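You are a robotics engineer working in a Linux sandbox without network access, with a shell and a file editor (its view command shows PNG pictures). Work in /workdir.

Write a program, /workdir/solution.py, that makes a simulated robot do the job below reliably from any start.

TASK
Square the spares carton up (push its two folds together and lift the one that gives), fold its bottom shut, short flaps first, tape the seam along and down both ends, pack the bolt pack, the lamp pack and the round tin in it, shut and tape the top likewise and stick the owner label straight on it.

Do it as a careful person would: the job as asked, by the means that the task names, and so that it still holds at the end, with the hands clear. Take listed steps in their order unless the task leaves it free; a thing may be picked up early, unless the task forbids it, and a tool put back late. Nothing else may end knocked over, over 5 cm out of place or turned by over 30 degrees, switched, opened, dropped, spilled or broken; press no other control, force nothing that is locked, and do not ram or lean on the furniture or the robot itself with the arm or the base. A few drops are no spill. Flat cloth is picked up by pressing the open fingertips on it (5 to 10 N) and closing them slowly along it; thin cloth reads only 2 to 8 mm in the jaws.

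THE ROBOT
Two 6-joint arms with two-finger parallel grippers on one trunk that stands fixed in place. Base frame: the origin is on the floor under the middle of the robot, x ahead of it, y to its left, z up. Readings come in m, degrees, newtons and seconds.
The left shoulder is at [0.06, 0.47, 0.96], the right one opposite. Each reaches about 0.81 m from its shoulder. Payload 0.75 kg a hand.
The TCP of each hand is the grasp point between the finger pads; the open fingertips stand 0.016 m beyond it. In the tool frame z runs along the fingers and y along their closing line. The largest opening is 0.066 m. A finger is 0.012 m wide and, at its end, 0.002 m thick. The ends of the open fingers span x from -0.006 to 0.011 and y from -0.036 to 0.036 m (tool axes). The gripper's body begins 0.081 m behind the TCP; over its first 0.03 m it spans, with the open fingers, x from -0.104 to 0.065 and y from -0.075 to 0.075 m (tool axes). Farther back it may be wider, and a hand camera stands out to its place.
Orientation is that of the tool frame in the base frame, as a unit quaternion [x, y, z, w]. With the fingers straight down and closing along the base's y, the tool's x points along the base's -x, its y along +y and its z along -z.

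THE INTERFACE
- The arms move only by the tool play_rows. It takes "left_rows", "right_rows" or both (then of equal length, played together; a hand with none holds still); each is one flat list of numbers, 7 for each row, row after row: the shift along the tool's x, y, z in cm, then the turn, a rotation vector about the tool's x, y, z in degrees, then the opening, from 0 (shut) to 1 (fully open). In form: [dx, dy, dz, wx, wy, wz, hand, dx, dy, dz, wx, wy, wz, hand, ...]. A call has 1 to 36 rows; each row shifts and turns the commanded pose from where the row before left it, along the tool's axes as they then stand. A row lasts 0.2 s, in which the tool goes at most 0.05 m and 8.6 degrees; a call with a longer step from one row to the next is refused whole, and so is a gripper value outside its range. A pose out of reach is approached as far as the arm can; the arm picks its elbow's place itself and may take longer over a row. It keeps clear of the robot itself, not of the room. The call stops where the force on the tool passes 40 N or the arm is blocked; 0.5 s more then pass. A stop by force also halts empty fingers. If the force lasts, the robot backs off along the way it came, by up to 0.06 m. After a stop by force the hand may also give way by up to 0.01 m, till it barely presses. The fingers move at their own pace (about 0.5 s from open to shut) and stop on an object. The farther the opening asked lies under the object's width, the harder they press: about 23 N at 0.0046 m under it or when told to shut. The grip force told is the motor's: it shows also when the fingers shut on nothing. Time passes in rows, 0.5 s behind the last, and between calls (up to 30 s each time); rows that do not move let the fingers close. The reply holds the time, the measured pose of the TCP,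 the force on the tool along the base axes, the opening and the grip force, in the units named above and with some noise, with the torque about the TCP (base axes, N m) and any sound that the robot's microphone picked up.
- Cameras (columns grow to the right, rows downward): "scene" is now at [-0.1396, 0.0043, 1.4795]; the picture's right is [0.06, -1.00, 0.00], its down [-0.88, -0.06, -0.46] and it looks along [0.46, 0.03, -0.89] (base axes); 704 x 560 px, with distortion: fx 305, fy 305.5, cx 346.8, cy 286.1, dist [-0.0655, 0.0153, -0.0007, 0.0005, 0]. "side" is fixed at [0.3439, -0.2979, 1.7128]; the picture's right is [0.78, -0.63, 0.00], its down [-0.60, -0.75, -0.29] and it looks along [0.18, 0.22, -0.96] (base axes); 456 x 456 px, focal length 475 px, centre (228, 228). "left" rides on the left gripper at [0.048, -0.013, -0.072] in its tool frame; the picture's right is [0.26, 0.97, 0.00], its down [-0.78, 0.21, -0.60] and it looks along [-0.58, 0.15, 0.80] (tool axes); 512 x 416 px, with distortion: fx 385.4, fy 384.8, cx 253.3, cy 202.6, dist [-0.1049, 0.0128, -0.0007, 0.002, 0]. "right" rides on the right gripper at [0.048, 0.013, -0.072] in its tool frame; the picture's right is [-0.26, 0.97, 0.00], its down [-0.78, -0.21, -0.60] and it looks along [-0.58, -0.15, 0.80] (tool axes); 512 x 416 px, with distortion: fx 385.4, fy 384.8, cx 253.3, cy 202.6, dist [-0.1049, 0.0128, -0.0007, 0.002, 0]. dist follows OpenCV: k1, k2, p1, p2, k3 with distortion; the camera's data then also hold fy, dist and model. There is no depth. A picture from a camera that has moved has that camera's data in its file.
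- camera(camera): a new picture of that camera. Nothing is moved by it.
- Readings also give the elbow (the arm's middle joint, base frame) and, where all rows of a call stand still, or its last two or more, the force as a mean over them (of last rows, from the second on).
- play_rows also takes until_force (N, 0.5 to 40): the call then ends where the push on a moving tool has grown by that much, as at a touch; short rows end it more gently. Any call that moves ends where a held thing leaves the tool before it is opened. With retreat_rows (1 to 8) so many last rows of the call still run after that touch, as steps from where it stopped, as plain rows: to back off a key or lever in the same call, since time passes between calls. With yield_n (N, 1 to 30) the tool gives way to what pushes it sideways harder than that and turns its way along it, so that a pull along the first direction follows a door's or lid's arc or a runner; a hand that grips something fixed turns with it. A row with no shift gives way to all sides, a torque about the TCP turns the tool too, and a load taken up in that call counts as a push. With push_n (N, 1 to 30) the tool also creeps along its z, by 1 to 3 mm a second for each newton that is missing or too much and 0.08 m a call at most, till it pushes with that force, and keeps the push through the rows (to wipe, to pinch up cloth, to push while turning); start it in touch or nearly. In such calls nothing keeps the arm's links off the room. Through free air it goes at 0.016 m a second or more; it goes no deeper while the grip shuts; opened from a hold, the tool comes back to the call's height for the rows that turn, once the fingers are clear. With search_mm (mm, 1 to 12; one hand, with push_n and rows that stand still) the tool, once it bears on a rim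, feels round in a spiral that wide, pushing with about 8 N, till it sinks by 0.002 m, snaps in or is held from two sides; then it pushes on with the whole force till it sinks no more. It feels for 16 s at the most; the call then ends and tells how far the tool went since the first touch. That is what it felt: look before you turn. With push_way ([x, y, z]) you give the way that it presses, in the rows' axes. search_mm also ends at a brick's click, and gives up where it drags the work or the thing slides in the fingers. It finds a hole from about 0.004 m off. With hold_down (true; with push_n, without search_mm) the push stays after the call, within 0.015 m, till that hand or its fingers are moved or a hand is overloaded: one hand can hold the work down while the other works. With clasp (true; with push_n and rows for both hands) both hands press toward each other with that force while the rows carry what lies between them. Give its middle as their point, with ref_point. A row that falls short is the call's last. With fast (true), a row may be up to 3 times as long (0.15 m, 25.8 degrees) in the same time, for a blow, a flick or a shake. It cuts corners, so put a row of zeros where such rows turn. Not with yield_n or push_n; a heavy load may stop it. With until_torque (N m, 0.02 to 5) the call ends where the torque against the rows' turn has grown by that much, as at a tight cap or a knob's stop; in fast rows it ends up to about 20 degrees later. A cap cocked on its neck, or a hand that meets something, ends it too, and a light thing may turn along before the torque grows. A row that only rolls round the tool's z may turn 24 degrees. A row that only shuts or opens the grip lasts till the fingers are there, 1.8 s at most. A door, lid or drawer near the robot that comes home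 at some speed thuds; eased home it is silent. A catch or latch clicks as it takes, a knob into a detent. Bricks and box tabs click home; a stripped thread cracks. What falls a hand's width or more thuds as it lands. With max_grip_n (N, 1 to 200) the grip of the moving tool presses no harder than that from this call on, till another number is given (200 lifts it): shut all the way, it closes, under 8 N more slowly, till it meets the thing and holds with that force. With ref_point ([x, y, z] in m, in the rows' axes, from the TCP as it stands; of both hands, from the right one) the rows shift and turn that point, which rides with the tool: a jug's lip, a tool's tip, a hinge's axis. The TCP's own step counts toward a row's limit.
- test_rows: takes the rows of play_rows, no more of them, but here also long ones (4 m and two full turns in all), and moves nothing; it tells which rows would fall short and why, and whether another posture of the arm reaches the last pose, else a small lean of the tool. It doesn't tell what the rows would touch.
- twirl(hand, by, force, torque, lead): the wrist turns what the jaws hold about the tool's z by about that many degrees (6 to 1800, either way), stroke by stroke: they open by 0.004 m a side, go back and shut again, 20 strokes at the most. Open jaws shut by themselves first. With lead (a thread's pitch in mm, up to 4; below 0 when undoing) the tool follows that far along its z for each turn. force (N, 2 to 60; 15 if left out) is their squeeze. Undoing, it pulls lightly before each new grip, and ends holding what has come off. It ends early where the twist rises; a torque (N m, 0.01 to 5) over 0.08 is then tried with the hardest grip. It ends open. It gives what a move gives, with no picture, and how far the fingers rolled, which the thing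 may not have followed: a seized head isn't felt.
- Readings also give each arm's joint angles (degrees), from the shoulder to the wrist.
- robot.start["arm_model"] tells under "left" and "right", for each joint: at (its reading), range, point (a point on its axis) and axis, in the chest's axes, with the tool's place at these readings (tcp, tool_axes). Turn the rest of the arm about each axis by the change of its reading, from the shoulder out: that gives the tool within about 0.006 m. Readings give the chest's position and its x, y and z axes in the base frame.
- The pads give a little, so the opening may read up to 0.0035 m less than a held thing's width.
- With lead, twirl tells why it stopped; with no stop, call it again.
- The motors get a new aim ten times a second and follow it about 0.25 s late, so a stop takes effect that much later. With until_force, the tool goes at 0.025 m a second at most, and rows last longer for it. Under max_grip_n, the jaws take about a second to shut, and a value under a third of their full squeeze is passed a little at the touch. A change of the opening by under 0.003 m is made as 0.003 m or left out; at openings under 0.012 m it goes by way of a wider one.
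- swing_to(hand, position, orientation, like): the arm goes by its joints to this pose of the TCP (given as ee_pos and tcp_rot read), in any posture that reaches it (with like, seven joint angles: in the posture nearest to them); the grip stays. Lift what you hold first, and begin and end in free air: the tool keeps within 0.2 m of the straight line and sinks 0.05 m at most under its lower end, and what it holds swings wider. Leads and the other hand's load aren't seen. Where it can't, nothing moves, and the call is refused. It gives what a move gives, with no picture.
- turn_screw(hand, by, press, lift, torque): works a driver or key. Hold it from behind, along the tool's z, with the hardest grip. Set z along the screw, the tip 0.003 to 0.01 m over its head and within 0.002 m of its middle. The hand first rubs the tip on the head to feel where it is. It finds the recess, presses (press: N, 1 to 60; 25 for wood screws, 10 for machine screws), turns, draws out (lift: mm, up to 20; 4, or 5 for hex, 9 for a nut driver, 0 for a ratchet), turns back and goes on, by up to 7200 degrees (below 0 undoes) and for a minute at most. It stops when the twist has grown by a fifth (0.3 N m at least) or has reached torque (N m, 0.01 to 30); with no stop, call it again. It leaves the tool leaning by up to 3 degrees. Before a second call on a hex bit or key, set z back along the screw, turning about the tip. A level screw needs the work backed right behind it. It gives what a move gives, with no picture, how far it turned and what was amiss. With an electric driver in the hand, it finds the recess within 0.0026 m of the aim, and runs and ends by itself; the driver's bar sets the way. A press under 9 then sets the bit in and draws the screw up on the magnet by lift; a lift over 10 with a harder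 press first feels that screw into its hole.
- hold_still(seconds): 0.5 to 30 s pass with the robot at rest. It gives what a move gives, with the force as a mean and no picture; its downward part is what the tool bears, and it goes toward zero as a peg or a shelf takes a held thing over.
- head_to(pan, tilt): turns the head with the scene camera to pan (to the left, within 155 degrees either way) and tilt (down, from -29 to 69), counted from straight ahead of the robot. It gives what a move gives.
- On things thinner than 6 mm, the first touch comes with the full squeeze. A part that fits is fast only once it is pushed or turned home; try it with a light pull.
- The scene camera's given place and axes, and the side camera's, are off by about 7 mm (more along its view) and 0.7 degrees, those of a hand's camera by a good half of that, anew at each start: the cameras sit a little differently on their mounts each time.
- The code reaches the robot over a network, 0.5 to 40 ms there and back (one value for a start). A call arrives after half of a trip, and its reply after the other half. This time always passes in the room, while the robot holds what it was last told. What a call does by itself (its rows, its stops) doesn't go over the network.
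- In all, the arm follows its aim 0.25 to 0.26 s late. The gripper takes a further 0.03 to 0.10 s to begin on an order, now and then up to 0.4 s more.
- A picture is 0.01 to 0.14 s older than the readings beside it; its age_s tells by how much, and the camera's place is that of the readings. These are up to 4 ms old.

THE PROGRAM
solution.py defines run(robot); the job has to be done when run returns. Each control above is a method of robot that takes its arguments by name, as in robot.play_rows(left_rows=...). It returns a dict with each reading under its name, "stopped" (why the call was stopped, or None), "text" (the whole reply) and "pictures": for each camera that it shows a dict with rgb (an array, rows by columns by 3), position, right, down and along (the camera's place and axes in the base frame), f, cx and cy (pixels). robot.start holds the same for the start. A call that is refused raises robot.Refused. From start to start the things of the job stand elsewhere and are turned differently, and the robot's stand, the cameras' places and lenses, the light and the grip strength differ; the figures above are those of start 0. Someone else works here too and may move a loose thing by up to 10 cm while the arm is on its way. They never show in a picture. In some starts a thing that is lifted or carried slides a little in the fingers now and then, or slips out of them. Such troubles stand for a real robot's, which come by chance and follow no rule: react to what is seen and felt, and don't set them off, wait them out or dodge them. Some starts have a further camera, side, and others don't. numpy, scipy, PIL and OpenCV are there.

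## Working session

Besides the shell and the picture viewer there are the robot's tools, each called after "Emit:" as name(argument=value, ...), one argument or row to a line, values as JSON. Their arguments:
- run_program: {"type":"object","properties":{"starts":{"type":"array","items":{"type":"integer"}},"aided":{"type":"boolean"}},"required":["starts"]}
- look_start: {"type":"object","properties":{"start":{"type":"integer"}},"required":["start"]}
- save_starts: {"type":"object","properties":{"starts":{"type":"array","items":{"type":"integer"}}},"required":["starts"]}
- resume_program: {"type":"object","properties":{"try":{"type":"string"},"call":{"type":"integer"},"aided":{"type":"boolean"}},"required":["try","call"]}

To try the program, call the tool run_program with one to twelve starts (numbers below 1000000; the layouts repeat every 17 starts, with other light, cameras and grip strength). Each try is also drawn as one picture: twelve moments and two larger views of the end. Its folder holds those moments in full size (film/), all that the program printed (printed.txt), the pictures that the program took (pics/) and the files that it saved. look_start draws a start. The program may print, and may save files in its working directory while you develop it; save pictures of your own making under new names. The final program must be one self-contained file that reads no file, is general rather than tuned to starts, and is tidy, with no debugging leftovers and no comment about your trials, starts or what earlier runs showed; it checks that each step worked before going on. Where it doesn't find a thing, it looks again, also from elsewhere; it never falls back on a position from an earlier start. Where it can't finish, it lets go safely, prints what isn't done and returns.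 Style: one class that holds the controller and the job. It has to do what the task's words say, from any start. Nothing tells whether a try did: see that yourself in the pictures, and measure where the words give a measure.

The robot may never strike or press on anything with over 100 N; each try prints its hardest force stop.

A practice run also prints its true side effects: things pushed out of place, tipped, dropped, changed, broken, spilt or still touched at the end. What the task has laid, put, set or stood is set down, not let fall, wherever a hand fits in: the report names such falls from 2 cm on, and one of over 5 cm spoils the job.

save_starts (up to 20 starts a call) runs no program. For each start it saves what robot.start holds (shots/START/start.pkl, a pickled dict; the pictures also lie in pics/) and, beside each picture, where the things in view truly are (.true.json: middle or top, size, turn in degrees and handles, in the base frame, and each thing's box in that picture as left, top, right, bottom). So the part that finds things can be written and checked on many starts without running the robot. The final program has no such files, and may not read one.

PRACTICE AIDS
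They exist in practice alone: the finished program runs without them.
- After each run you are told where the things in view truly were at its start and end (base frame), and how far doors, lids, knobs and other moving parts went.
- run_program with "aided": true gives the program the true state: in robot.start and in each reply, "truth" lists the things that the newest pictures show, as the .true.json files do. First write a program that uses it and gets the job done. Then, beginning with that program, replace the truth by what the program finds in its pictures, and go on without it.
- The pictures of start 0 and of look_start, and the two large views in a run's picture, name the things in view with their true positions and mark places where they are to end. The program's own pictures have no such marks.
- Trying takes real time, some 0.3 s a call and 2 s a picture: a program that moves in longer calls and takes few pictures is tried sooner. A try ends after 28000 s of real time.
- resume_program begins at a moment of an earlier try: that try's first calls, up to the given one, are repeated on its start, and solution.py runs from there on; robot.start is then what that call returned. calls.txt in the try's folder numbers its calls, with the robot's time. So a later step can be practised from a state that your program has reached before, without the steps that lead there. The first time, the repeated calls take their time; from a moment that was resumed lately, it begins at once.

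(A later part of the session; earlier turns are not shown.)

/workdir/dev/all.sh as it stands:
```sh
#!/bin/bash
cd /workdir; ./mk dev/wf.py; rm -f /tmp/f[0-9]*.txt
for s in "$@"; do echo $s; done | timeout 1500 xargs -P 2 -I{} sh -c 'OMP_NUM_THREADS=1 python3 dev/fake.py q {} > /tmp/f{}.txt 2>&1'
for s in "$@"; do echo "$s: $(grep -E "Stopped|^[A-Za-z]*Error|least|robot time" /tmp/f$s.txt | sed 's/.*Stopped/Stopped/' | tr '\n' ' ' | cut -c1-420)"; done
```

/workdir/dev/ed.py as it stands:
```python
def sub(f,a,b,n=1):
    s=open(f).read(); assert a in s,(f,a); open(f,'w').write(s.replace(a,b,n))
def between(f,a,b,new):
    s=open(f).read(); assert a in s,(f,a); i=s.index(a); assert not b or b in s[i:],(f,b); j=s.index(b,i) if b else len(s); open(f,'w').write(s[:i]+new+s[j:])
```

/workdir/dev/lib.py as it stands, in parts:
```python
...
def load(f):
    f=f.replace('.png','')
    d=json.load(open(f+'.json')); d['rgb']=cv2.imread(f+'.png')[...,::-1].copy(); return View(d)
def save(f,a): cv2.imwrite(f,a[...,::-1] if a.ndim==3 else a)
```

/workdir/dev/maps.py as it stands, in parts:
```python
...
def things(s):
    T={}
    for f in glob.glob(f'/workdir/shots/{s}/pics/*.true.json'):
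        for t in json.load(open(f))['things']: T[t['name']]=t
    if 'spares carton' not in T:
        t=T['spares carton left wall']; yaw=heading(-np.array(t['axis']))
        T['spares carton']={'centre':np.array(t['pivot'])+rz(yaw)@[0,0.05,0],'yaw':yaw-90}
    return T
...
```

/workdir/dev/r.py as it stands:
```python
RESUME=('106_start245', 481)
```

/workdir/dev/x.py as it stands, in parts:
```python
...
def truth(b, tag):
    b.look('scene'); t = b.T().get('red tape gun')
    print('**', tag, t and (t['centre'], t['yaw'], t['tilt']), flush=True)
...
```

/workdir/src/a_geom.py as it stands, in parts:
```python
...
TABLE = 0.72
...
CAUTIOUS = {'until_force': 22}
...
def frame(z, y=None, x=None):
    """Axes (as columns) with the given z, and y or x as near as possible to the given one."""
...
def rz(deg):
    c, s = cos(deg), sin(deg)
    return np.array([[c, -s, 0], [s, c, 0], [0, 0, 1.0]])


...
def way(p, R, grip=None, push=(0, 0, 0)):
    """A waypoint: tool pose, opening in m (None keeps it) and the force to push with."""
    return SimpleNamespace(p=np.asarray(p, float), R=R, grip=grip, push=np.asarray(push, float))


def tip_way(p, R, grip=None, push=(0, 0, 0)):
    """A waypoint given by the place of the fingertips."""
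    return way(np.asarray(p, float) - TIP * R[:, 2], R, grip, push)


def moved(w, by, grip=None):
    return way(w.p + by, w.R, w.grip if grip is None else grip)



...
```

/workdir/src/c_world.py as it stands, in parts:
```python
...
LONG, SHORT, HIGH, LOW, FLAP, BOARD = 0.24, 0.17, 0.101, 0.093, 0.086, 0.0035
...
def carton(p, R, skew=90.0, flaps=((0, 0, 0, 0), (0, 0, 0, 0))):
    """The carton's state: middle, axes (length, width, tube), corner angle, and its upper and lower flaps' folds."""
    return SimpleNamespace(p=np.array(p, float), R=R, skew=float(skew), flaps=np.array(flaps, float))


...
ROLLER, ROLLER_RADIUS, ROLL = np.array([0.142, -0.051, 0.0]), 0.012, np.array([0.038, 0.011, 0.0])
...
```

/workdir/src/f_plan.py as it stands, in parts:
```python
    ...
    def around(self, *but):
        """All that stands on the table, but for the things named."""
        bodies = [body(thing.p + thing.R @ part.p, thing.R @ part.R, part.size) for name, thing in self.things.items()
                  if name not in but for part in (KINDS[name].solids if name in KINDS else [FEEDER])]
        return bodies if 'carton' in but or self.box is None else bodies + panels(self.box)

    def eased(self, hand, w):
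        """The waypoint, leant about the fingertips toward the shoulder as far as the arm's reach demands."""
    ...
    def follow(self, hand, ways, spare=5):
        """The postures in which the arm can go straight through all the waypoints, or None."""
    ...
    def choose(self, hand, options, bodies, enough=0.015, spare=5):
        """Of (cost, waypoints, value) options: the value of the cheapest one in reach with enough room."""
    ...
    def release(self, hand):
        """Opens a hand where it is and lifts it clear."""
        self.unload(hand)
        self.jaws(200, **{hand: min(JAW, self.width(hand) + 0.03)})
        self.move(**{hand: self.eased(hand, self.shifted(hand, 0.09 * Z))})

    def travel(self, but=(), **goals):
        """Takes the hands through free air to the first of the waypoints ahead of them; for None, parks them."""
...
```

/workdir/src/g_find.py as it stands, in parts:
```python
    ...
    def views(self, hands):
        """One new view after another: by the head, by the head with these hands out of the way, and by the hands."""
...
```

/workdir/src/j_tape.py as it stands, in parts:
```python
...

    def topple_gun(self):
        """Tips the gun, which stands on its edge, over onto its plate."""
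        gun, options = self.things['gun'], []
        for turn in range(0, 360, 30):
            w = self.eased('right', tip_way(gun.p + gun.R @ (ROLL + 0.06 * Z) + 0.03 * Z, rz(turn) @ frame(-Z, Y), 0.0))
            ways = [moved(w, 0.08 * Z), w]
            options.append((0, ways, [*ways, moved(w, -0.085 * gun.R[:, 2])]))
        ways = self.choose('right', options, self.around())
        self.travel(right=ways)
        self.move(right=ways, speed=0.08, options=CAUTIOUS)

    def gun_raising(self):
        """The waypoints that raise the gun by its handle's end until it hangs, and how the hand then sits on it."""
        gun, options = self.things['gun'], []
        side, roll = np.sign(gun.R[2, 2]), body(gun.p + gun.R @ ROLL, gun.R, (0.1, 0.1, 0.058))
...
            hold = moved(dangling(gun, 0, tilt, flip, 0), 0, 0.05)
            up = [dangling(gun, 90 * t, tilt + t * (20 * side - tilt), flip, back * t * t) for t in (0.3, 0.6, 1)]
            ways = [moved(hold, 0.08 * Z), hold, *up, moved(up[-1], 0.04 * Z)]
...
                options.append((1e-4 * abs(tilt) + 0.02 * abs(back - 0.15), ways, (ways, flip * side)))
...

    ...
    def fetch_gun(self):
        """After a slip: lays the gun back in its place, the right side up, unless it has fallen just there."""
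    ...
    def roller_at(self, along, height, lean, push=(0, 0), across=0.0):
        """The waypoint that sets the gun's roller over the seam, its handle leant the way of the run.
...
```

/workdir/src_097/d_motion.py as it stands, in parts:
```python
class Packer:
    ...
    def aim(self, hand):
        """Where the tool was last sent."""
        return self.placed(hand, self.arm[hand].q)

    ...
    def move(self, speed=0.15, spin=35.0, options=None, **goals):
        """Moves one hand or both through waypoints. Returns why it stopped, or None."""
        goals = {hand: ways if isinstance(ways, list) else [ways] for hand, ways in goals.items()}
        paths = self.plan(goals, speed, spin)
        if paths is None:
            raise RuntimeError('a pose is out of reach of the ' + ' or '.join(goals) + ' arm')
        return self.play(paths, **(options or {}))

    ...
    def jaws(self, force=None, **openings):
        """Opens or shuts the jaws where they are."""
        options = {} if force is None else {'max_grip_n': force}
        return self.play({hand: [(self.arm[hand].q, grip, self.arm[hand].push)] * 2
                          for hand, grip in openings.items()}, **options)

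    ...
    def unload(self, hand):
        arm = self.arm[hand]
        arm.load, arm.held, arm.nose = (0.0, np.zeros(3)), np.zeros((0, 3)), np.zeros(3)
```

Emit:
resume_program(
  try="106_start245",
  call=481,
  aided=true,
)

```text
start 245: the program ran to its end; ended at 927 s after 22 calls; force stops 0; side effects: none; picture: runs/110_start245/film.png
truly, at the start (base frame, m): spares carton middle [0.428, 0.036, 0.722], turned -93.0 degrees; bolt pack middle [0.289, 0.261, 0.737], turned 62.0 degrees; spares carton inside top [0.384, 0.038, 0.808], turned -93.0 degrees; lamp pack middle [0.297, -0.363, 0.74], turned -93.0 degrees; round tin middle [0.326, 0.375, 0.735], turned -103.0 degrees; owner label middle [0.445, 0.269, 0.795], turned -92.0 degrees; spares carton back bottom flap middle [0.326, -0.129, 0.732], turned to 0.0 degrees (shut 90.0, open 0.0); spares carton back wall middle [0.42, -0.134, 0.732], turned to 178.0 degrees (shut 90.0, open 0.0); spares carton front bottom flap middle [0.335, 0.04, 0.722], turned to 0.0 degrees (shut 90.0, open 0.0); label feeder middle [0.471, 0.269, 0.757], turned -92.0 degrees; spares carton left bottom flap middle [0.34, 0.075, 0.729], turned to 0.0 degrees (shut 90.0, open 0.0); spares carton left wall middle [0.43, 0.071, 0.729], turned to 2.0 degrees (shut 90.0, open 0.0); spares carton back top flap middle [0.514, -0.138, 0.732], turned to 0.0 degrees (shut 90.0, open 0.0); spares carton front top flap middle [0.522, 0.031, 0.722], turned to 0.0 degrees (shut 90.0, open 0.0); spares carton left top flap middle [0.52, 0.067, 0.729], turned to 0.0 degrees (shut 90.0, open 0.0); red tape gun middle [0.524, -0.362, 0.749], turned 4.0 degrees
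truly, at the end (base frame, m): spares carton middle [0.382, -0.131, 0.772], turned 154.0 degrees; owner label middle [0.445, 0.269, 0.795], turned -92.0 degrees; spares carton back top flap middle [0.433, -0.011, 0.823], turned to 90.3 degrees (shut 90.0, open 0.0); spares carton right top flap middle [0.347, -0.016, 0.816], turned to 94.7 degrees (shut 90.0, open 0.0); spares carton back wall middle [0.452, 0.028, 0.772], turned to 92.2 degrees (shut 90.0, open 0.0); spares carton front top flap middle [0.401, -0.092, 0.823], turned to 90.2 degrees (shut 90.0, open 0.0); spares carton left top flap middle [0.488, -0.087, 0.819], turned to 90.0 degrees (shut 90.0, open 0.0); spares carton right wall middle [0.307, 0.002, 0.772], turned to 87.8 degrees (shut 90.0, open 0.0); label feeder middle [0.471, 0.269, 0.757], turned -92.0 degrees; leaflet middle [0.77, 0.069, 0.853], turned -75.0 degrees
truly, parts that move: spares carton back bottom flap turns from 90 (shut) to 0 (open) degrees: 0 at the start, 0 to 0 on the way, 0 at the end; spares carton back wall turns from 90 (shut) to 0 (open) degrees: 178 at the start, 92.2 to 178 on the way, 92.2 at the end; spares carton front bottom flap turns from 90 (shut) to 0 (open) degrees: 0 at the start, 0 to 0 on the way, 0 at the end; spares carton left bottom flap turns from 90 (shut) to 0 (open) degrees: 0 at the start, 0 to 0 on the way, 0 at the end; spares carton left wall turns from 90 (shut) to 0 (open) degrees: 2 at the start, 2 to 2 on the way, 2 at the end; spares carton back top flap turns from 90 (shut) to 0 (open) degrees: 0 at the start, 0 to 90.3 on the way, 90.3 at the end; spares carton front top flap turns from 90 (shut) to 0 (open) degrees: 0 at the start, 0 to 90.2 on the way, 90.2 at the end; spares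 carton left top flap turns from 90 (shut) to 0 (open) degrees: 0 at the start, 0 to 90 on the way, 90 at the end
```

```bash
cd /workdir && grep -v '^$' runs/110_start245/printed.txt | grep "^\*\*\|Error\|The tape\|gripped\|stopped\|reach\|chose" | sed 's/ L\[[^R]*R/ R/; s/ | C.*//' | cut -c1-130 | head -20
```

```text
** now ([0.758, -0.362, 0.748], -130.0, 174)
The tape gun has fallen and is not back in its place.
** fetched None
```

```bash
cd /workdir && cat >> dev/x.py <<'E'
def main(b):
    box = b.box
    for lean in (78, 70, 60):
        b.box = carton([0.56, -0.40, TABLE - HIGH / 2 - BOARD / 2], box.R)
        ws = [b.roller_at(0, 0.08, 30), b.roller_at(0, 0.03, lean)]
        b.box = box
        if b.follow('right', ws, 0): break
    b.travel(but=('gun',), right=ws)
    b.move(right=ws, speed=0.06)
    b.unload('right'); b.jaws(200, right=0.066); b.robot.hold_still(seconds=1.0)
    truth(b, f'fell {lean}')
    b.release('right')
    truth(b, 'released')
    b.fetch_gun()
    truth(b, 'fetched')
E
echo "RESUME=('097_start245', 368)" > dev/r.py; ./mk dev/x.py dev/r.py
```

```text
(no output)
```

Emit:
resume_program(
  try="097_start245",
  call=368,
  aided=true,
)

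```text
start 245: the program ran to its end; ended at 819 s after 46 calls; force stops 0; side effects: none; picture: runs/111_start245/film.png
truly, at the start (base frame, m): spares carton middle [0.428, 0.036, 0.722], turned -93.0 degrees; bolt pack middle [0.289, 0.261, 0.737], turned 62.0 degrees; spares carton inside top [0.384, 0.038, 0.808], turned -93.0 degrees; lamp pack middle [0.297, -0.363, 0.74], turned -93.0 degrees; round tin middle [0.326, 0.375, 0.735], turned -103.0 degrees; owner label middle [0.445, 0.269, 0.795], turned -92.0 degrees; spares carton back bottom flap middle [0.326, -0.129, 0.732], turned to 0.0 degrees (shut 90.0, open 0.0); spares carton back wall middle [0.42, -0.134, 0.732], turned to 178.0 degrees (shut 90.0, open 0.0); spares carton front bottom flap middle [0.335, 0.04, 0.722], turned to 0.0 degrees (shut 90.0, open 0.0); label feeder middle [0.471, 0.269, 0.757], turned -92.0 degrees; spares carton left bottom flap middle [0.34, 0.075, 0.729], turned to 0.0 degrees (shut 90.0, open 0.0); spares carton left wall middle [0.43, 0.071, 0.729], turned to 2.0 degrees (shut 90.0, open 0.0); spares carton back top flap middle [0.514, -0.138, 0.732], turned to 0.0 degrees (shut 90.0, open 0.0); spares carton front top flap middle [0.522, 0.031, 0.722], turned to 0.0 degrees (shut 90.0, open 0.0); spares carton left top flap middle [0.52, 0.067, 0.729], turned to 0.0 degrees (shut 90.0, open 0.0); red tape gun middle [0.524, -0.362, 0.749], turned 4.0 degrees
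truly, at the end (base frame, m): spares carton middle [0.362, -0.103, 0.772], turned 147.0 degrees; owner label middle [0.445, 0.269, 0.795], turned -92.0 degrees; spares carton back top flap middle [0.427, 0.01, 0.823], turned to 90.3 degrees (shut 90.0, open 0.0); spares carton right top flap middle [0.341, 0.016, 0.816], turned to 94.5 degrees (shut 90.0, open 0.0); spares carton back wall middle [0.451, 0.047, 0.772], turned to 92.2 degrees (shut 90.0, open 0.0); spares carton front top flap middle [0.385, -0.066, 0.823], turned to 90.2 degrees (shut 90.0, open 0.0); spares carton left top flap middle [0.472, -0.072, 0.819], turned to 90.0 degrees (shut 90.0, open 0.0); spares carton right wall middle [0.304, 0.038, 0.772], turned to 87.8 degrees (shut 90.0, open 0.0); label feeder middle [0.471, 0.269, 0.757], turned -92.0 degrees; red tape gun middle [0.465, -0.263, 0.749], turned 48.0 degrees; leaflet middle [0.77, 0.069, 0.853], turned -75.0 degrees
truly, parts that move: spares carton back bottom flap turns from 90 (shut) to 0 (open) degrees: 0 at the start, 0 to 0 on the way, 0 at the end; spares carton back wall turns from 90 (shut) to 0 (open) degrees: 178 at the start, 92.2 to 178 on the way, 92.2 at the end; spares carton front bottom flap turns from 90 (shut) to 0 (open) degrees: 0 at the start, 0 to 0 on the way, 0 at the end; spares carton left bottom flap turns from 90 (shut) to 0 (open) degrees: 0 at the start, 0 to 0 on the way, 0 at the end; spares carton left wall turns from 90 (shut) to 0 (open) degrees: 2 at the start, 2 to 2 on the way, 2 at the end; spares carton back top flap turns from 90 (shut) to 0 (open) degrees: 0 at the start, 0 to 90.3 on the way, 90.3 at the end; spares carton front top flap turns from 90 (shut) to 0 (open) degrees: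 0 at the start, 0 to 90.2 on the way, 90.2 at the end; spares carton left top flap turns from 90 (shut) to 0 (open) degrees: 0 at the start, 0 to 90 on the way, 90 at the end
```

```bash
cd /workdir && grep -v '^$' runs/111_start245/printed.txt | grep "^\*\*\|Error\|The tape\|gripped\|stopped\|reach\|chose\|q 0.[7-9]" | sed 's/ L\[[^R]*R/ R/; s/ | C.*//' | cut -c1-130 | head -20
```

```text
** fell 78 ([0.438, -0.341, 0.808], -24.0, 90)
** released ([0.45, -0.344, 0.861], -22.0, 90)
chose right room 0.0150 cost 0.0000
chose right room 0.0150 cost 0.0000
  gun by scene: [ 480.9 -268.9   47.8] q 0.70 c 0.65
chose right room 0.0150 cost 0.0000
  gun by right: [ 480.2 -269.6   53.4] q 0.72 c 0.99
chose right room 0.0082 cost 0.0000
  gun by scene: [ 468.9 -263.7   46.5] q 0.92 c 0.89
  gun by scene: [ 474.5 -192.7  -88.5] q 0.87 c 0.81
  gun by scene: [ 513.  -202.8 -121.2] q 0.72 c 0.77
  gun by scene: [ 448.4 -255.7   67. ] q 0.79 c 0.87
The tape gun has fallen and is not back in its place.
** fetched ([0.465, -0.263, 0.749], 48.0, 0)
```

```bash
cd /workdir && grep -v '^$' runs/111_start245/printed.txt | grep -v "q 0.[0-4]" | sed 's/ L\[[^R]*R/ R/; s/ | C.*//' | cut -c1-100 | head -40; rm -f v/a.png; python3 - <<'E'
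import pickle,glob
from PIL import Image
src=''.join(open(f).read() for f in sorted(glob.glob('/workdir/src/[a-y]*.py'))); exec(src)
V=[v for v in pickle.load(open('runs/111_start245/views.pkl','rb')) if v.camera=='scene'][2:10]
W=Image.new('RGB',(4*300,500))
for k,v in enumerate(V): W.paste(Image.fromarray(v.rgb).crop((310,160,610,410)),(k%4*300,k//4*250))
print([v.n for v in V]); W.save('v/a.png')
E
```

```text
#370 swung R[541 -260 1086]e[1 -2 0]F[10 3 -3]w22
    roller [-295, 91, 79] grip [-64, -16, -4] pitch,twist [1.5, -4.6, 8] lean 37 M [0.05, -0.2, -0.3
** fell 78 ([0.438, -0.341, 0.808], -24.0, 90)
** released ([0.45, -0.344, 0.861], -22.0, 90)
#382 swung R[408 -368 980]e[-2 0 -3]F[0 0 -6]w66
  gun by scene: [ 524.4 -393.6   -0.3] q 0.61 c 0.59
chose right room 0.0150 cost 0.0000
  gun by scene: [ 540.2 -335.    19.1] q 0.51 c 0.60
  gun by scene: [ 514.9 -325.9   24. ] q 0.58 c 0.62
chose right room 0.0150 cost 0.0000
  gun by scene: [ 494.7 -275.5   43.4] q 0.63 c 0.65
  gun by scene: [ 480.9 -268.9   47.8] q 0.70 c 0.65
chose right room 0.0150 cost 0.0000
  gun by right: [ 480.2 -269.6   53.4] q 0.72 c 0.99
  gun by right: [ 466.2 -259.8   50.6] q 0.66 c 0.99
  gun by right: [ 349.1 -288.1  -37.4] q 0.59 c 0.99
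  gun by right: [ 461.8 -257.3   52.3] q 0.59 c 0.99
  gun by right: [ 349.3 -294.5  -37.3] q 0.56 c 0.99
chose right room 0.0082 cost 0.0000
  gun by scene: [ 468.9 -263.7   46.5] q 0.92 c 0.89
  gun by scene: [ 474.5 -192.7  -88.5] q 0.87 c 0.81
  gun by scene: [ 513.  -202.8 -121.2] q 0.72 c 0.77
  gun by scene: [ 448.4 -255.7   67. ] q 0.79 c 0.87
  gun by scene: [ 488.7 -190.4 -126.4] q 0.64 c 0.80
The tape gun has fallen and is not back in its place.
** fetched ([0.465, -0.263, 0.749], 48.0, 0)
[384, 390, 396, 402, 404, 413, 414]
```

View /workdir/v/a.png

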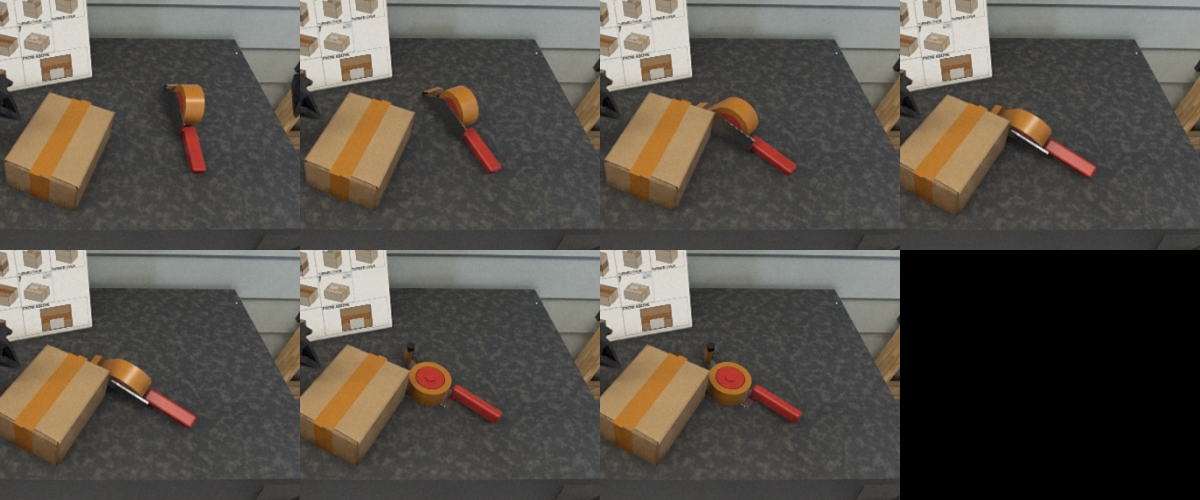

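```bash
cd /workdir && cat > /tmp/e.py <<'E'
exec(open('dev/ed.py').read())
f='src/j_tape.py'
between(f,'''    def topple_gun(self):''','''    def gun_raising(self):''','''    def topple_gun(self):
        """Presses on the roll of the gun, which stands on its edge, and drags it over onto its plate."""
        gun, options = self.things['gun'], []
        for turn in range(0, 360, 30):
            w = tip_way(gun.p + gun.R @ (ROLL - 0.01 * Z) + 0.052 * Z, rz(turn) @ frame(-Z, Y), 0.0, -4 * Z)
            ways = [self.eased('right', moved(w, 0.05 * Z)), self.eased('right', w)]
            options.append((0, ways, [*ways, moved(ways[1], -0.08 * gun.R[:, 2])]))
        ways = self.choose('right', options, self.around('gun'))
        self.travel(right=ways)
        self.move(right=ways, speed=0.06, options=CAUTIOUS)

''')
sub('dev/x.py','''    b.release('right')
    truth(b, 'released')
''','''    p, R = b.aim('right'); b.move(right=way(p - 0.06 * R[:, 2] + 0.02 * Z, R))
    truth(b, 'released')
''')
E
python3 /tmp/e.py; ./mk dev/x.py dev/r.py
```

```text
(no output)
```

Emit:
resume_program(
  try="097_start245",
  call=368,
  aided=true,
)

```text
start 245: the program ran to its end; ended at 699 s after 7 calls; force stops 0; side effects: spares tape gun is still touched; picture: runs/112_start245/film.png
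truly, at the start (base frame, m): spares carton middle [0.428, 0.036, 0.722], turned -93.0 degrees; bolt pack middle [0.289, 0.261, 0.737], turned 62.0 degrees; spares carton inside top [0.384, 0.038, 0.808], turned -93.0 degrees; lamp pack middle [0.297, -0.363, 0.74], turned -93.0 degrees; round tin middle [0.326, 0.375, 0.735], turned -103.0 degrees; owner label middle [0.445, 0.269, 0.795], turned -92.0 degrees; spares carton back bottom flap middle [0.326, -0.129, 0.732], turned to 0.0 degrees (shut 90.0, open 0.0); spares carton back wall middle [0.42, -0.134, 0.732], turned to 178.0 degrees (shut 90.0, open 0.0); spares carton front bottom flap middle [0.335, 0.04, 0.722], turned to 0.0 degrees (shut 90.0, open 0.0); label feeder middle [0.471, 0.269, 0.757], turned -92.0 degrees; spares carton left bottom flap middle [0.34, 0.075, 0.729], turned to 0.0 degrees (shut 90.0, open 0.0); spares carton left wall middle [0.43, 0.071, 0.729], turned to 2.0 degrees (shut 90.0, open 0.0); spares carton back top flap middle [0.514, -0.138, 0.732], turned to 0.0 degrees (shut 90.0, open 0.0); spares carton front top flap middle [0.522, 0.031, 0.722], turned to 0.0 degrees (shut 90.0, open 0.0); spares carton left top flap middle [0.52, 0.067, 0.729], turned to 0.0 degrees (shut 90.0, open 0.0); red tape gun middle [0.524, -0.362, 0.749], turned 4.0 degrees
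truly, at the end (base frame, m): spares carton middle [0.382, -0.131, 0.772], turned 154.0 degrees; owner label middle [0.445, 0.269, 0.795], turned -92.0 degrees; red tape gun middle [0.442, -0.341, 0.807], turned -22.0 degrees; spares carton back top flap middle [0.433, -0.011, 0.823], turned to 90.3 degrees (shut 90.0, open 0.0); spares carton back wall middle [0.452, 0.028, 0.772], turned to 92.2 degrees (shut 90.0, open 0.0); spares carton right top flap middle [0.347, -0.016, 0.816], turned to 94.7 degrees (shut 90.0, open 0.0); spares carton front top flap middle [0.401, -0.092, 0.823], turned to 90.2 degrees (shut 90.0, open 0.0); spares carton left top flap middle [0.488, -0.087, 0.819], turned to 90.0 degrees (shut 90.0, open 0.0); spares carton right wall middle [0.307, 0.002, 0.772], turned to 87.8 degrees (shut 90.0, open 0.0); spares carton left wall middle [0.527, -0.104, 0.772], turned to 87.8 degrees (shut 90.0, open 0.0); label feeder middle [0.471, 0.269, 0.757], turned -92.0 degrees; leaflet middle [0.77, 0.069, 0.853], turned -75.0 degrees
truly, parts that move: spares carton back bottom flap turns from 90 (shut) to 0 (open) degrees: 0 at the start, 0 to 0 on the way, 0 at the end; spares carton back wall turns from 90 (shut) to 0 (open) degrees: 178 at the start, 92.2 to 178 on the way, 92.2 at the end; spares carton front bottom flap turns from 90 (shut) to 0 (open) degrees: 0 at the start, 0 to 0 on the way, 0 at the end; spares carton left bottom flap turns from 90 (shut) to 0 (open) degrees: 0 at the start, 0 to 0 on the way, 0 at the end; spares carton left wall turns from 90 (shut) to 0 (open) degrees: 2 at the start, 2 to 87.8 on the way, 87.8 at the end; spares carton back top flap turns from 90 (shut) to 0 (open) degrees: 0 at the start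, 0 to 90.3 on the way, 90.3 at the end; spares carton front top flap turns from 90 (shut) to 0 (open) degrees: 0 at the start, 0 to 90.2 on the way, 90.2 at the end; spares carton left top flap turns from 90 (shut) to 0 (open) degrees: 0 at the start, 0 to 90 on the way, 90 at the end
```

```bash
cd /workdir && grep -v '^$' runs/112_start245/printed.txt | grep "^\*\*\|Error\|The tape\|gripped\|stopped\|reach\|chose\|q 0.[6-9]" | sed 's/ L\[[^R]*R/ R/; s/ | C.*//' | cut -c1-130 | head -20
```

```text
** fell 78 ([0.442, -0.341, 0.807], -22.0, 90)
    raise RuntimeError('a pose is out of reach of the ' + ' or '.join(goals) + ' arm')
RuntimeError: a pose is out of reach of the right arm
```

```bash
cd /workdir && python3 - <<'E'
exec(open('dev/ed.py').read())
sub('dev/x.py',"    p, R = b.aim('right'); b.move(right=way(p - 0.06 * R[:, 2] + 0.02 * Z, R))\n","    b.release('right'); b.travel(right=None)\n")
E
./mk dev/x.py dev/r.py
```

```text
(no output)
```

Emit:
resume_program(
  try="097_start245",
  call=368,
  aided=true,
)

```text
start 245: the program ran to its end; ended at 813 s after 59 calls; force stops 0; side effects: none; picture: runs/113_start245/film.png
truly, at the start (base frame, m): spares carton middle [0.428, 0.036, 0.722], turned -93.0 degrees; bolt pack middle [0.289, 0.261, 0.737], turned 62.0 degrees; spares carton inside top [0.384, 0.038, 0.808], turned -93.0 degrees; lamp pack middle [0.297, -0.363, 0.74], turned -93.0 degrees; round tin middle [0.326, 0.375, 0.735], turned -103.0 degrees; owner label middle [0.445, 0.269, 0.795], turned -92.0 degrees; spares carton back bottom flap middle [0.326, -0.129, 0.732], turned to 0.0 degrees (shut 90.0, open 0.0); spares carton back wall middle [0.42, -0.134, 0.732], turned to 178.0 degrees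 (shut 90.0, open 0.0); spares carton front bottom flap middle [0.335, 0.04, 0.722], turned to 0.0 degrees (shut 90.0, open 0.0); label feeder middle [0.471, 0.269, 0.757], turned -92.0 degrees; spares carton left bottom flap middle [0.34, 0.075, 0.729], turned to 0.0 degrees (shut 90.0, open 0.0); spares carton left wall middle [0.43, 0.071, 0.729], turned to 2.0 degrees (shut 90.0, open 0.0); spares carton back top flap middle [0.514, -0.138, 0.732], turned to 0.0 degrees (shut 90.0, open 0.0); spares carton front top flap middle [0.522, 0.031, 0.722], turned to 0.0 degrees (shut 90.0, open 0.0); spares carton left top flap middle [0.52, 0.067, 0.729], turned to 0.0 degrees (shut 90.0, open 0.0); red tape gun middle [0.524, -0.362, 0.749], turned 4.0 degrees
truly, at the end (base frame, m): spares carton middle [0.382, -0.131, 0.772], turned 154.0 degrees; owner label middle [0.445, 0.269, 0.795], turned -92.0 degrees; spares carton back top flap middle [0.433, -0.011, 0.823], turned to 90.3 degrees (shut 90.0, open 0.0); spares carton back wall middle [0.452, 0.028, 0.772], turned to 92.2 degrees (shut 90.0, open 0.0); spares carton right top flap middle [0.347, -0.016, 0.816], turned to 94.7 degrees (shut 90.0, open 0.0); spares carton front top flap middle [0.401, -0.092, 0.823], turned to 90.2 degrees (shut 90.0, open 0.0); spares carton left top flap middle [0.488, -0.087, 0.819], turned to 90.0 degrees (shut 90.0, open 0.0); spares carton right wall middle [0.307, 0.002, 0.772], turned to 87.8 degrees (shut 90.0, open 0.0); label feeder middle [0.471, 0.269, 0.757], turned -92.0 degrees; leaflet middle [0.77, 0.069, 0.853], turned -75.0 degrees; red tape gun middle [0.509, -0.37, 0.749], turned -3.0 degrees
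truly, parts that move: spares carton back bottom flap turns from 90 (shut) to 0 (open) degrees: 0 at the start, 0 to 0 on the way, 0 at the end; spares carton back wall turns from 90 (shut) to 0 (open) degrees: 178 at the start, 92.2 to 178 on the way, 92.2 at the end; spares carton front bottom flap turns from 90 (shut) to 0 (open) degrees: 0 at the start, 0 to 0 on the way, 0 at the end; spares carton left bottom flap turns from 90 (shut) to 0 (open) degrees: 0 at the start, 0 to 0 on the way, 0 at the end; spares carton left wall turns from 90 (shut) to 0 (open) degrees: 2 at the start, 2 to 2 on the way, 2 at the end; spares carton back top flap turns from 90 (shut) to 0 (open) degrees: 0 at the start, 0 to 90.3 on the way, 90.3 at the end; spares carton front top flap turns from 90 (shut) to 0 (open) degrees: 0 at the start, 0 to 90.2 on the way, 90.2 at the end; spares carton left top flap turns from 90 (shut) to 0 (open) degrees: 0 at the start, 0 to 90 on the way, 90 at the end
```

```bash
cd /workdir && grep -v '^$' runs/113_start245/printed.txt | grep "^\*\*\|Error\|The tape\|gripped\|stopped\|reach\|chose\|q 0.[6-9]" | sed 's/ L\[[^R]*R/ R/; s/ | C.*//' | cut -c1-130 | head -20
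```

```text
** fell 78 ([0.438, -0.34, 0.807], -24.0, 90)
** released ([0.545, -0.402, 0.766], -7.0, 90)
chose right room 0.0150 cost 0.0000
  gun by scene: [ 559.7 -337.5    4.5] q 0.95 c 0.87
chose right room 0.0150 cost 0.0000
  gun by scene: [ 560.  -337.5    4.5] q 0.95 c 0.87
chose right room 0.0150 cost 0.0000
#412 gripped R[444 -366 748]e[1 -1 0]F[2 1 1]w22
  gun by scene: [ 513.1 -370.7   -3.6] q 0.96 c 0.88
** fetched ([0.509, -0.37, 0.749], -3.0, 0)
```

```bash
cd /workdir && timeout 560 dev/all.sh 0 | cut -c1-200 | tail -5; ./mkfinal; wc -l solution.py
```

```text
0: robot time 599 cpu 57 least [(122, -0.009), (123, -0.042), (124, -0.036), (125, 0.005), (126, 0.008), (127, 0.005), (128, -0.002), (129, -0.007), (130, -0.011), (131, -0.015), (132, -0.011), (297, 
2174 final.py
2174 solution.py
```

```bash
cd /workdir && cat mkfinal; sed -n '/def find_fallen_gun/,/def roller_at/p' solution.py; grep -n "note\|traceback\|open(" solution.py | head; awk 'length>120' solution.py | head -3; python3 -m pyflakes solution.py 2>/dev/null | head; tail -5 solution.py; cp solution.py cand_114.py
```

```text
#!/bin/bash
cd /workdir; cat src/[a-y]*.py | grep -v '^ *self\.note(' > final.py
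printf '\n\ndef run(robot):\n    Packer(robot).work()\n' >> final.py
python3 - <<'P'
import re
s=open('final.py').read()
s=re.sub(r'\n+(class |def |# -{5})',r'\n\n\n\1',s)
s=re.sub(r'(\n# -{5}.*)\n+',r'\1\n\n',s)
s=re.sub(r'\n{4,}','\n\n\n',s)
open('final.py','w').write(s)
P
python3 -m py_compile final.py && cp final.py solution.py; wc -l final.py; grep -n "self.note\|traceback\|show(" final.py; awk 'length>120' final.py
    def find_fallen_gun(self):
        """Looks for the gun on any side and at any heading."""
        last = self.things['gun']
        for view in self.views(('right',)):
            found = [(0.0, last)]
            for (R, height), turn in itertools.product(GUN_RESTS, (0, 180)):
                self.things['gun'] = way((*last.p[:2], TABLE + height), rz(heading(last.R[:, 0]) + turn) @ R)
                found.append((self.locate('gun', view), self.things['gun']))
            quality, self.things['gun'] = max(found, key=lambda fit: fit[0])
            if quality:
                return
        raise RuntimeError('the gun cannot be found')

    def topple_gun(self):
        """Presses on the roll of the gun, which stands on its edge, and drags it over onto its plate."""
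        gun, options = self.things['gun'], []
        for turn in range(0, 360, 30):
            w = tip_way(gun.p + gun.R @ (ROLL - 0.01 * Z) + 0.052 * Z, rz(turn) @ frame(-Z, Y), 0.0, -4 * Z)
            ways = [self.eased('right', moved(w, 0.05 * Z)), self.eased('right', w)]
            options.append((0, ways, [*ways, moved(ways[1], -0.08 * gun.R[:, 2])]))
        ways = self.choose('right', options, self.around('gun'))
        self.travel(right=ways)
        self.move(right=ways, speed=0.06, options=CAUTIOUS)

    def gun_raising(self):
        """The waypoints that raise the gun by its handle's end until it hangs, and how the hand then sits on it."""
        gun, options = self.things['gun'], []
        side, roll = np.sign(gun.R[2, 2]), body(gun.p + gun.R @ ROLL, gun.R, (0.1, 0.1, 0.058))
        for tilt, flip, back in itertools.product(range(-42, 43, 6), (-1, 1), (0.0, 0.15, 0.27)):
            hold = moved(dangling(gun, 0, tilt, flip, 0), 0, 0.05)
            up = [dangling(gun, 90 * t, tilt + t * (20 * side - tilt), flip, back * t * t) for t in (0.3, 0.6, 1)]
            ways = [moved(hold, 0.08 * Z), hold, *up, moved(up[-1], 0.04 * Z)]
            if gap(hold.p + hand_skin(0.05) @ hold.R.T, [roll]) > 0.002:
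                options.append((1e-4 * abs(tilt) + 0.02 * abs(back - 0.15), ways, (ways, flip * side)))
        return self.choose('right', options, [FURNITURE[1], *self.around('gun')], spare=0)

    def carry_gun_home(self, home):
        """Lets the gun hang from the jaws, leans its head forward and lays it down in its place, plate down."""
        (ways, flip), arm = self.grasp('right', 'gun', self.gun_raising, 0.022, 10), self.arm['right']
        down = [dangling(home, 72 * t, 66 * t - 10, flip, min(0.06, t / 8)) for t in (1, 0.75, 0.5, 0.25, 0)]
        self.move(right=ways[2:-1], speed=0.08)
        self.jaws(200, right=0.0)
        over = [moved(dangling(home, 72, tilt, flip, 0.06), 0.04 * Z) for tilt in (8, 56)]
        in_hand = over[0].R.T @ home.R @ ry(90)
        arm.held, arm.load = (GUN_SKIN - GUN_END) @ in_hand.T, (GUN_MASS, in_hand @ (GUN_BALANCE - GUN_END) / 2)
        self.move(right=ways[-1], speed=0.08)
        self.travel(but=('gun',), right=over + down)
        self.move(right=over[1])
        self.move(right=down[0], speed=0.06)
        self.unload('right')
        self.move(right=down[1:], speed=0.08, options={'max_grip_n': 10})

    def fetch_gun(self):
        """After a slip: lays the gun back in its place, the right side up, unless it has fallen just there."""
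        home = self.things['gun']
        for last in [False] * 4 + [True]:
            self.release('right')
            self.travel(right=None)
            with contextlib.suppress(RuntimeError):
                self.find_fallen_gun()
                gun = self.things['gun']
                if np.linalg.norm(gun.p - home.p) < 0.05 and np.linalg.norm(turn_of(gun.R @ home.R.T)) < 30:
                    return
                if not last and abs(gun.R[2, 2]) < 0.5:
                    self.topple_gun()
                elif not last:
                    self.carry_gun_home(home)
        print('The tape gun has fallen and is not back in its place.')

    def roller_at(self, along, height, lean, push=(0, 0), across=0.0):
1147:        """Looks for a thing in a view and notes its place. Returns how well it is seen, 0 if it is not."""
1169:        """Looks for the carton in a view and notes its place, and its corner angle if some are given to try."""
1721:        """Lets go of the lying gun, held by a spot of its handle, and notes its place."""
            print(f'The hands are not clear, as {trouble}.')


def run(robot):
    Packer(robot).work()
```

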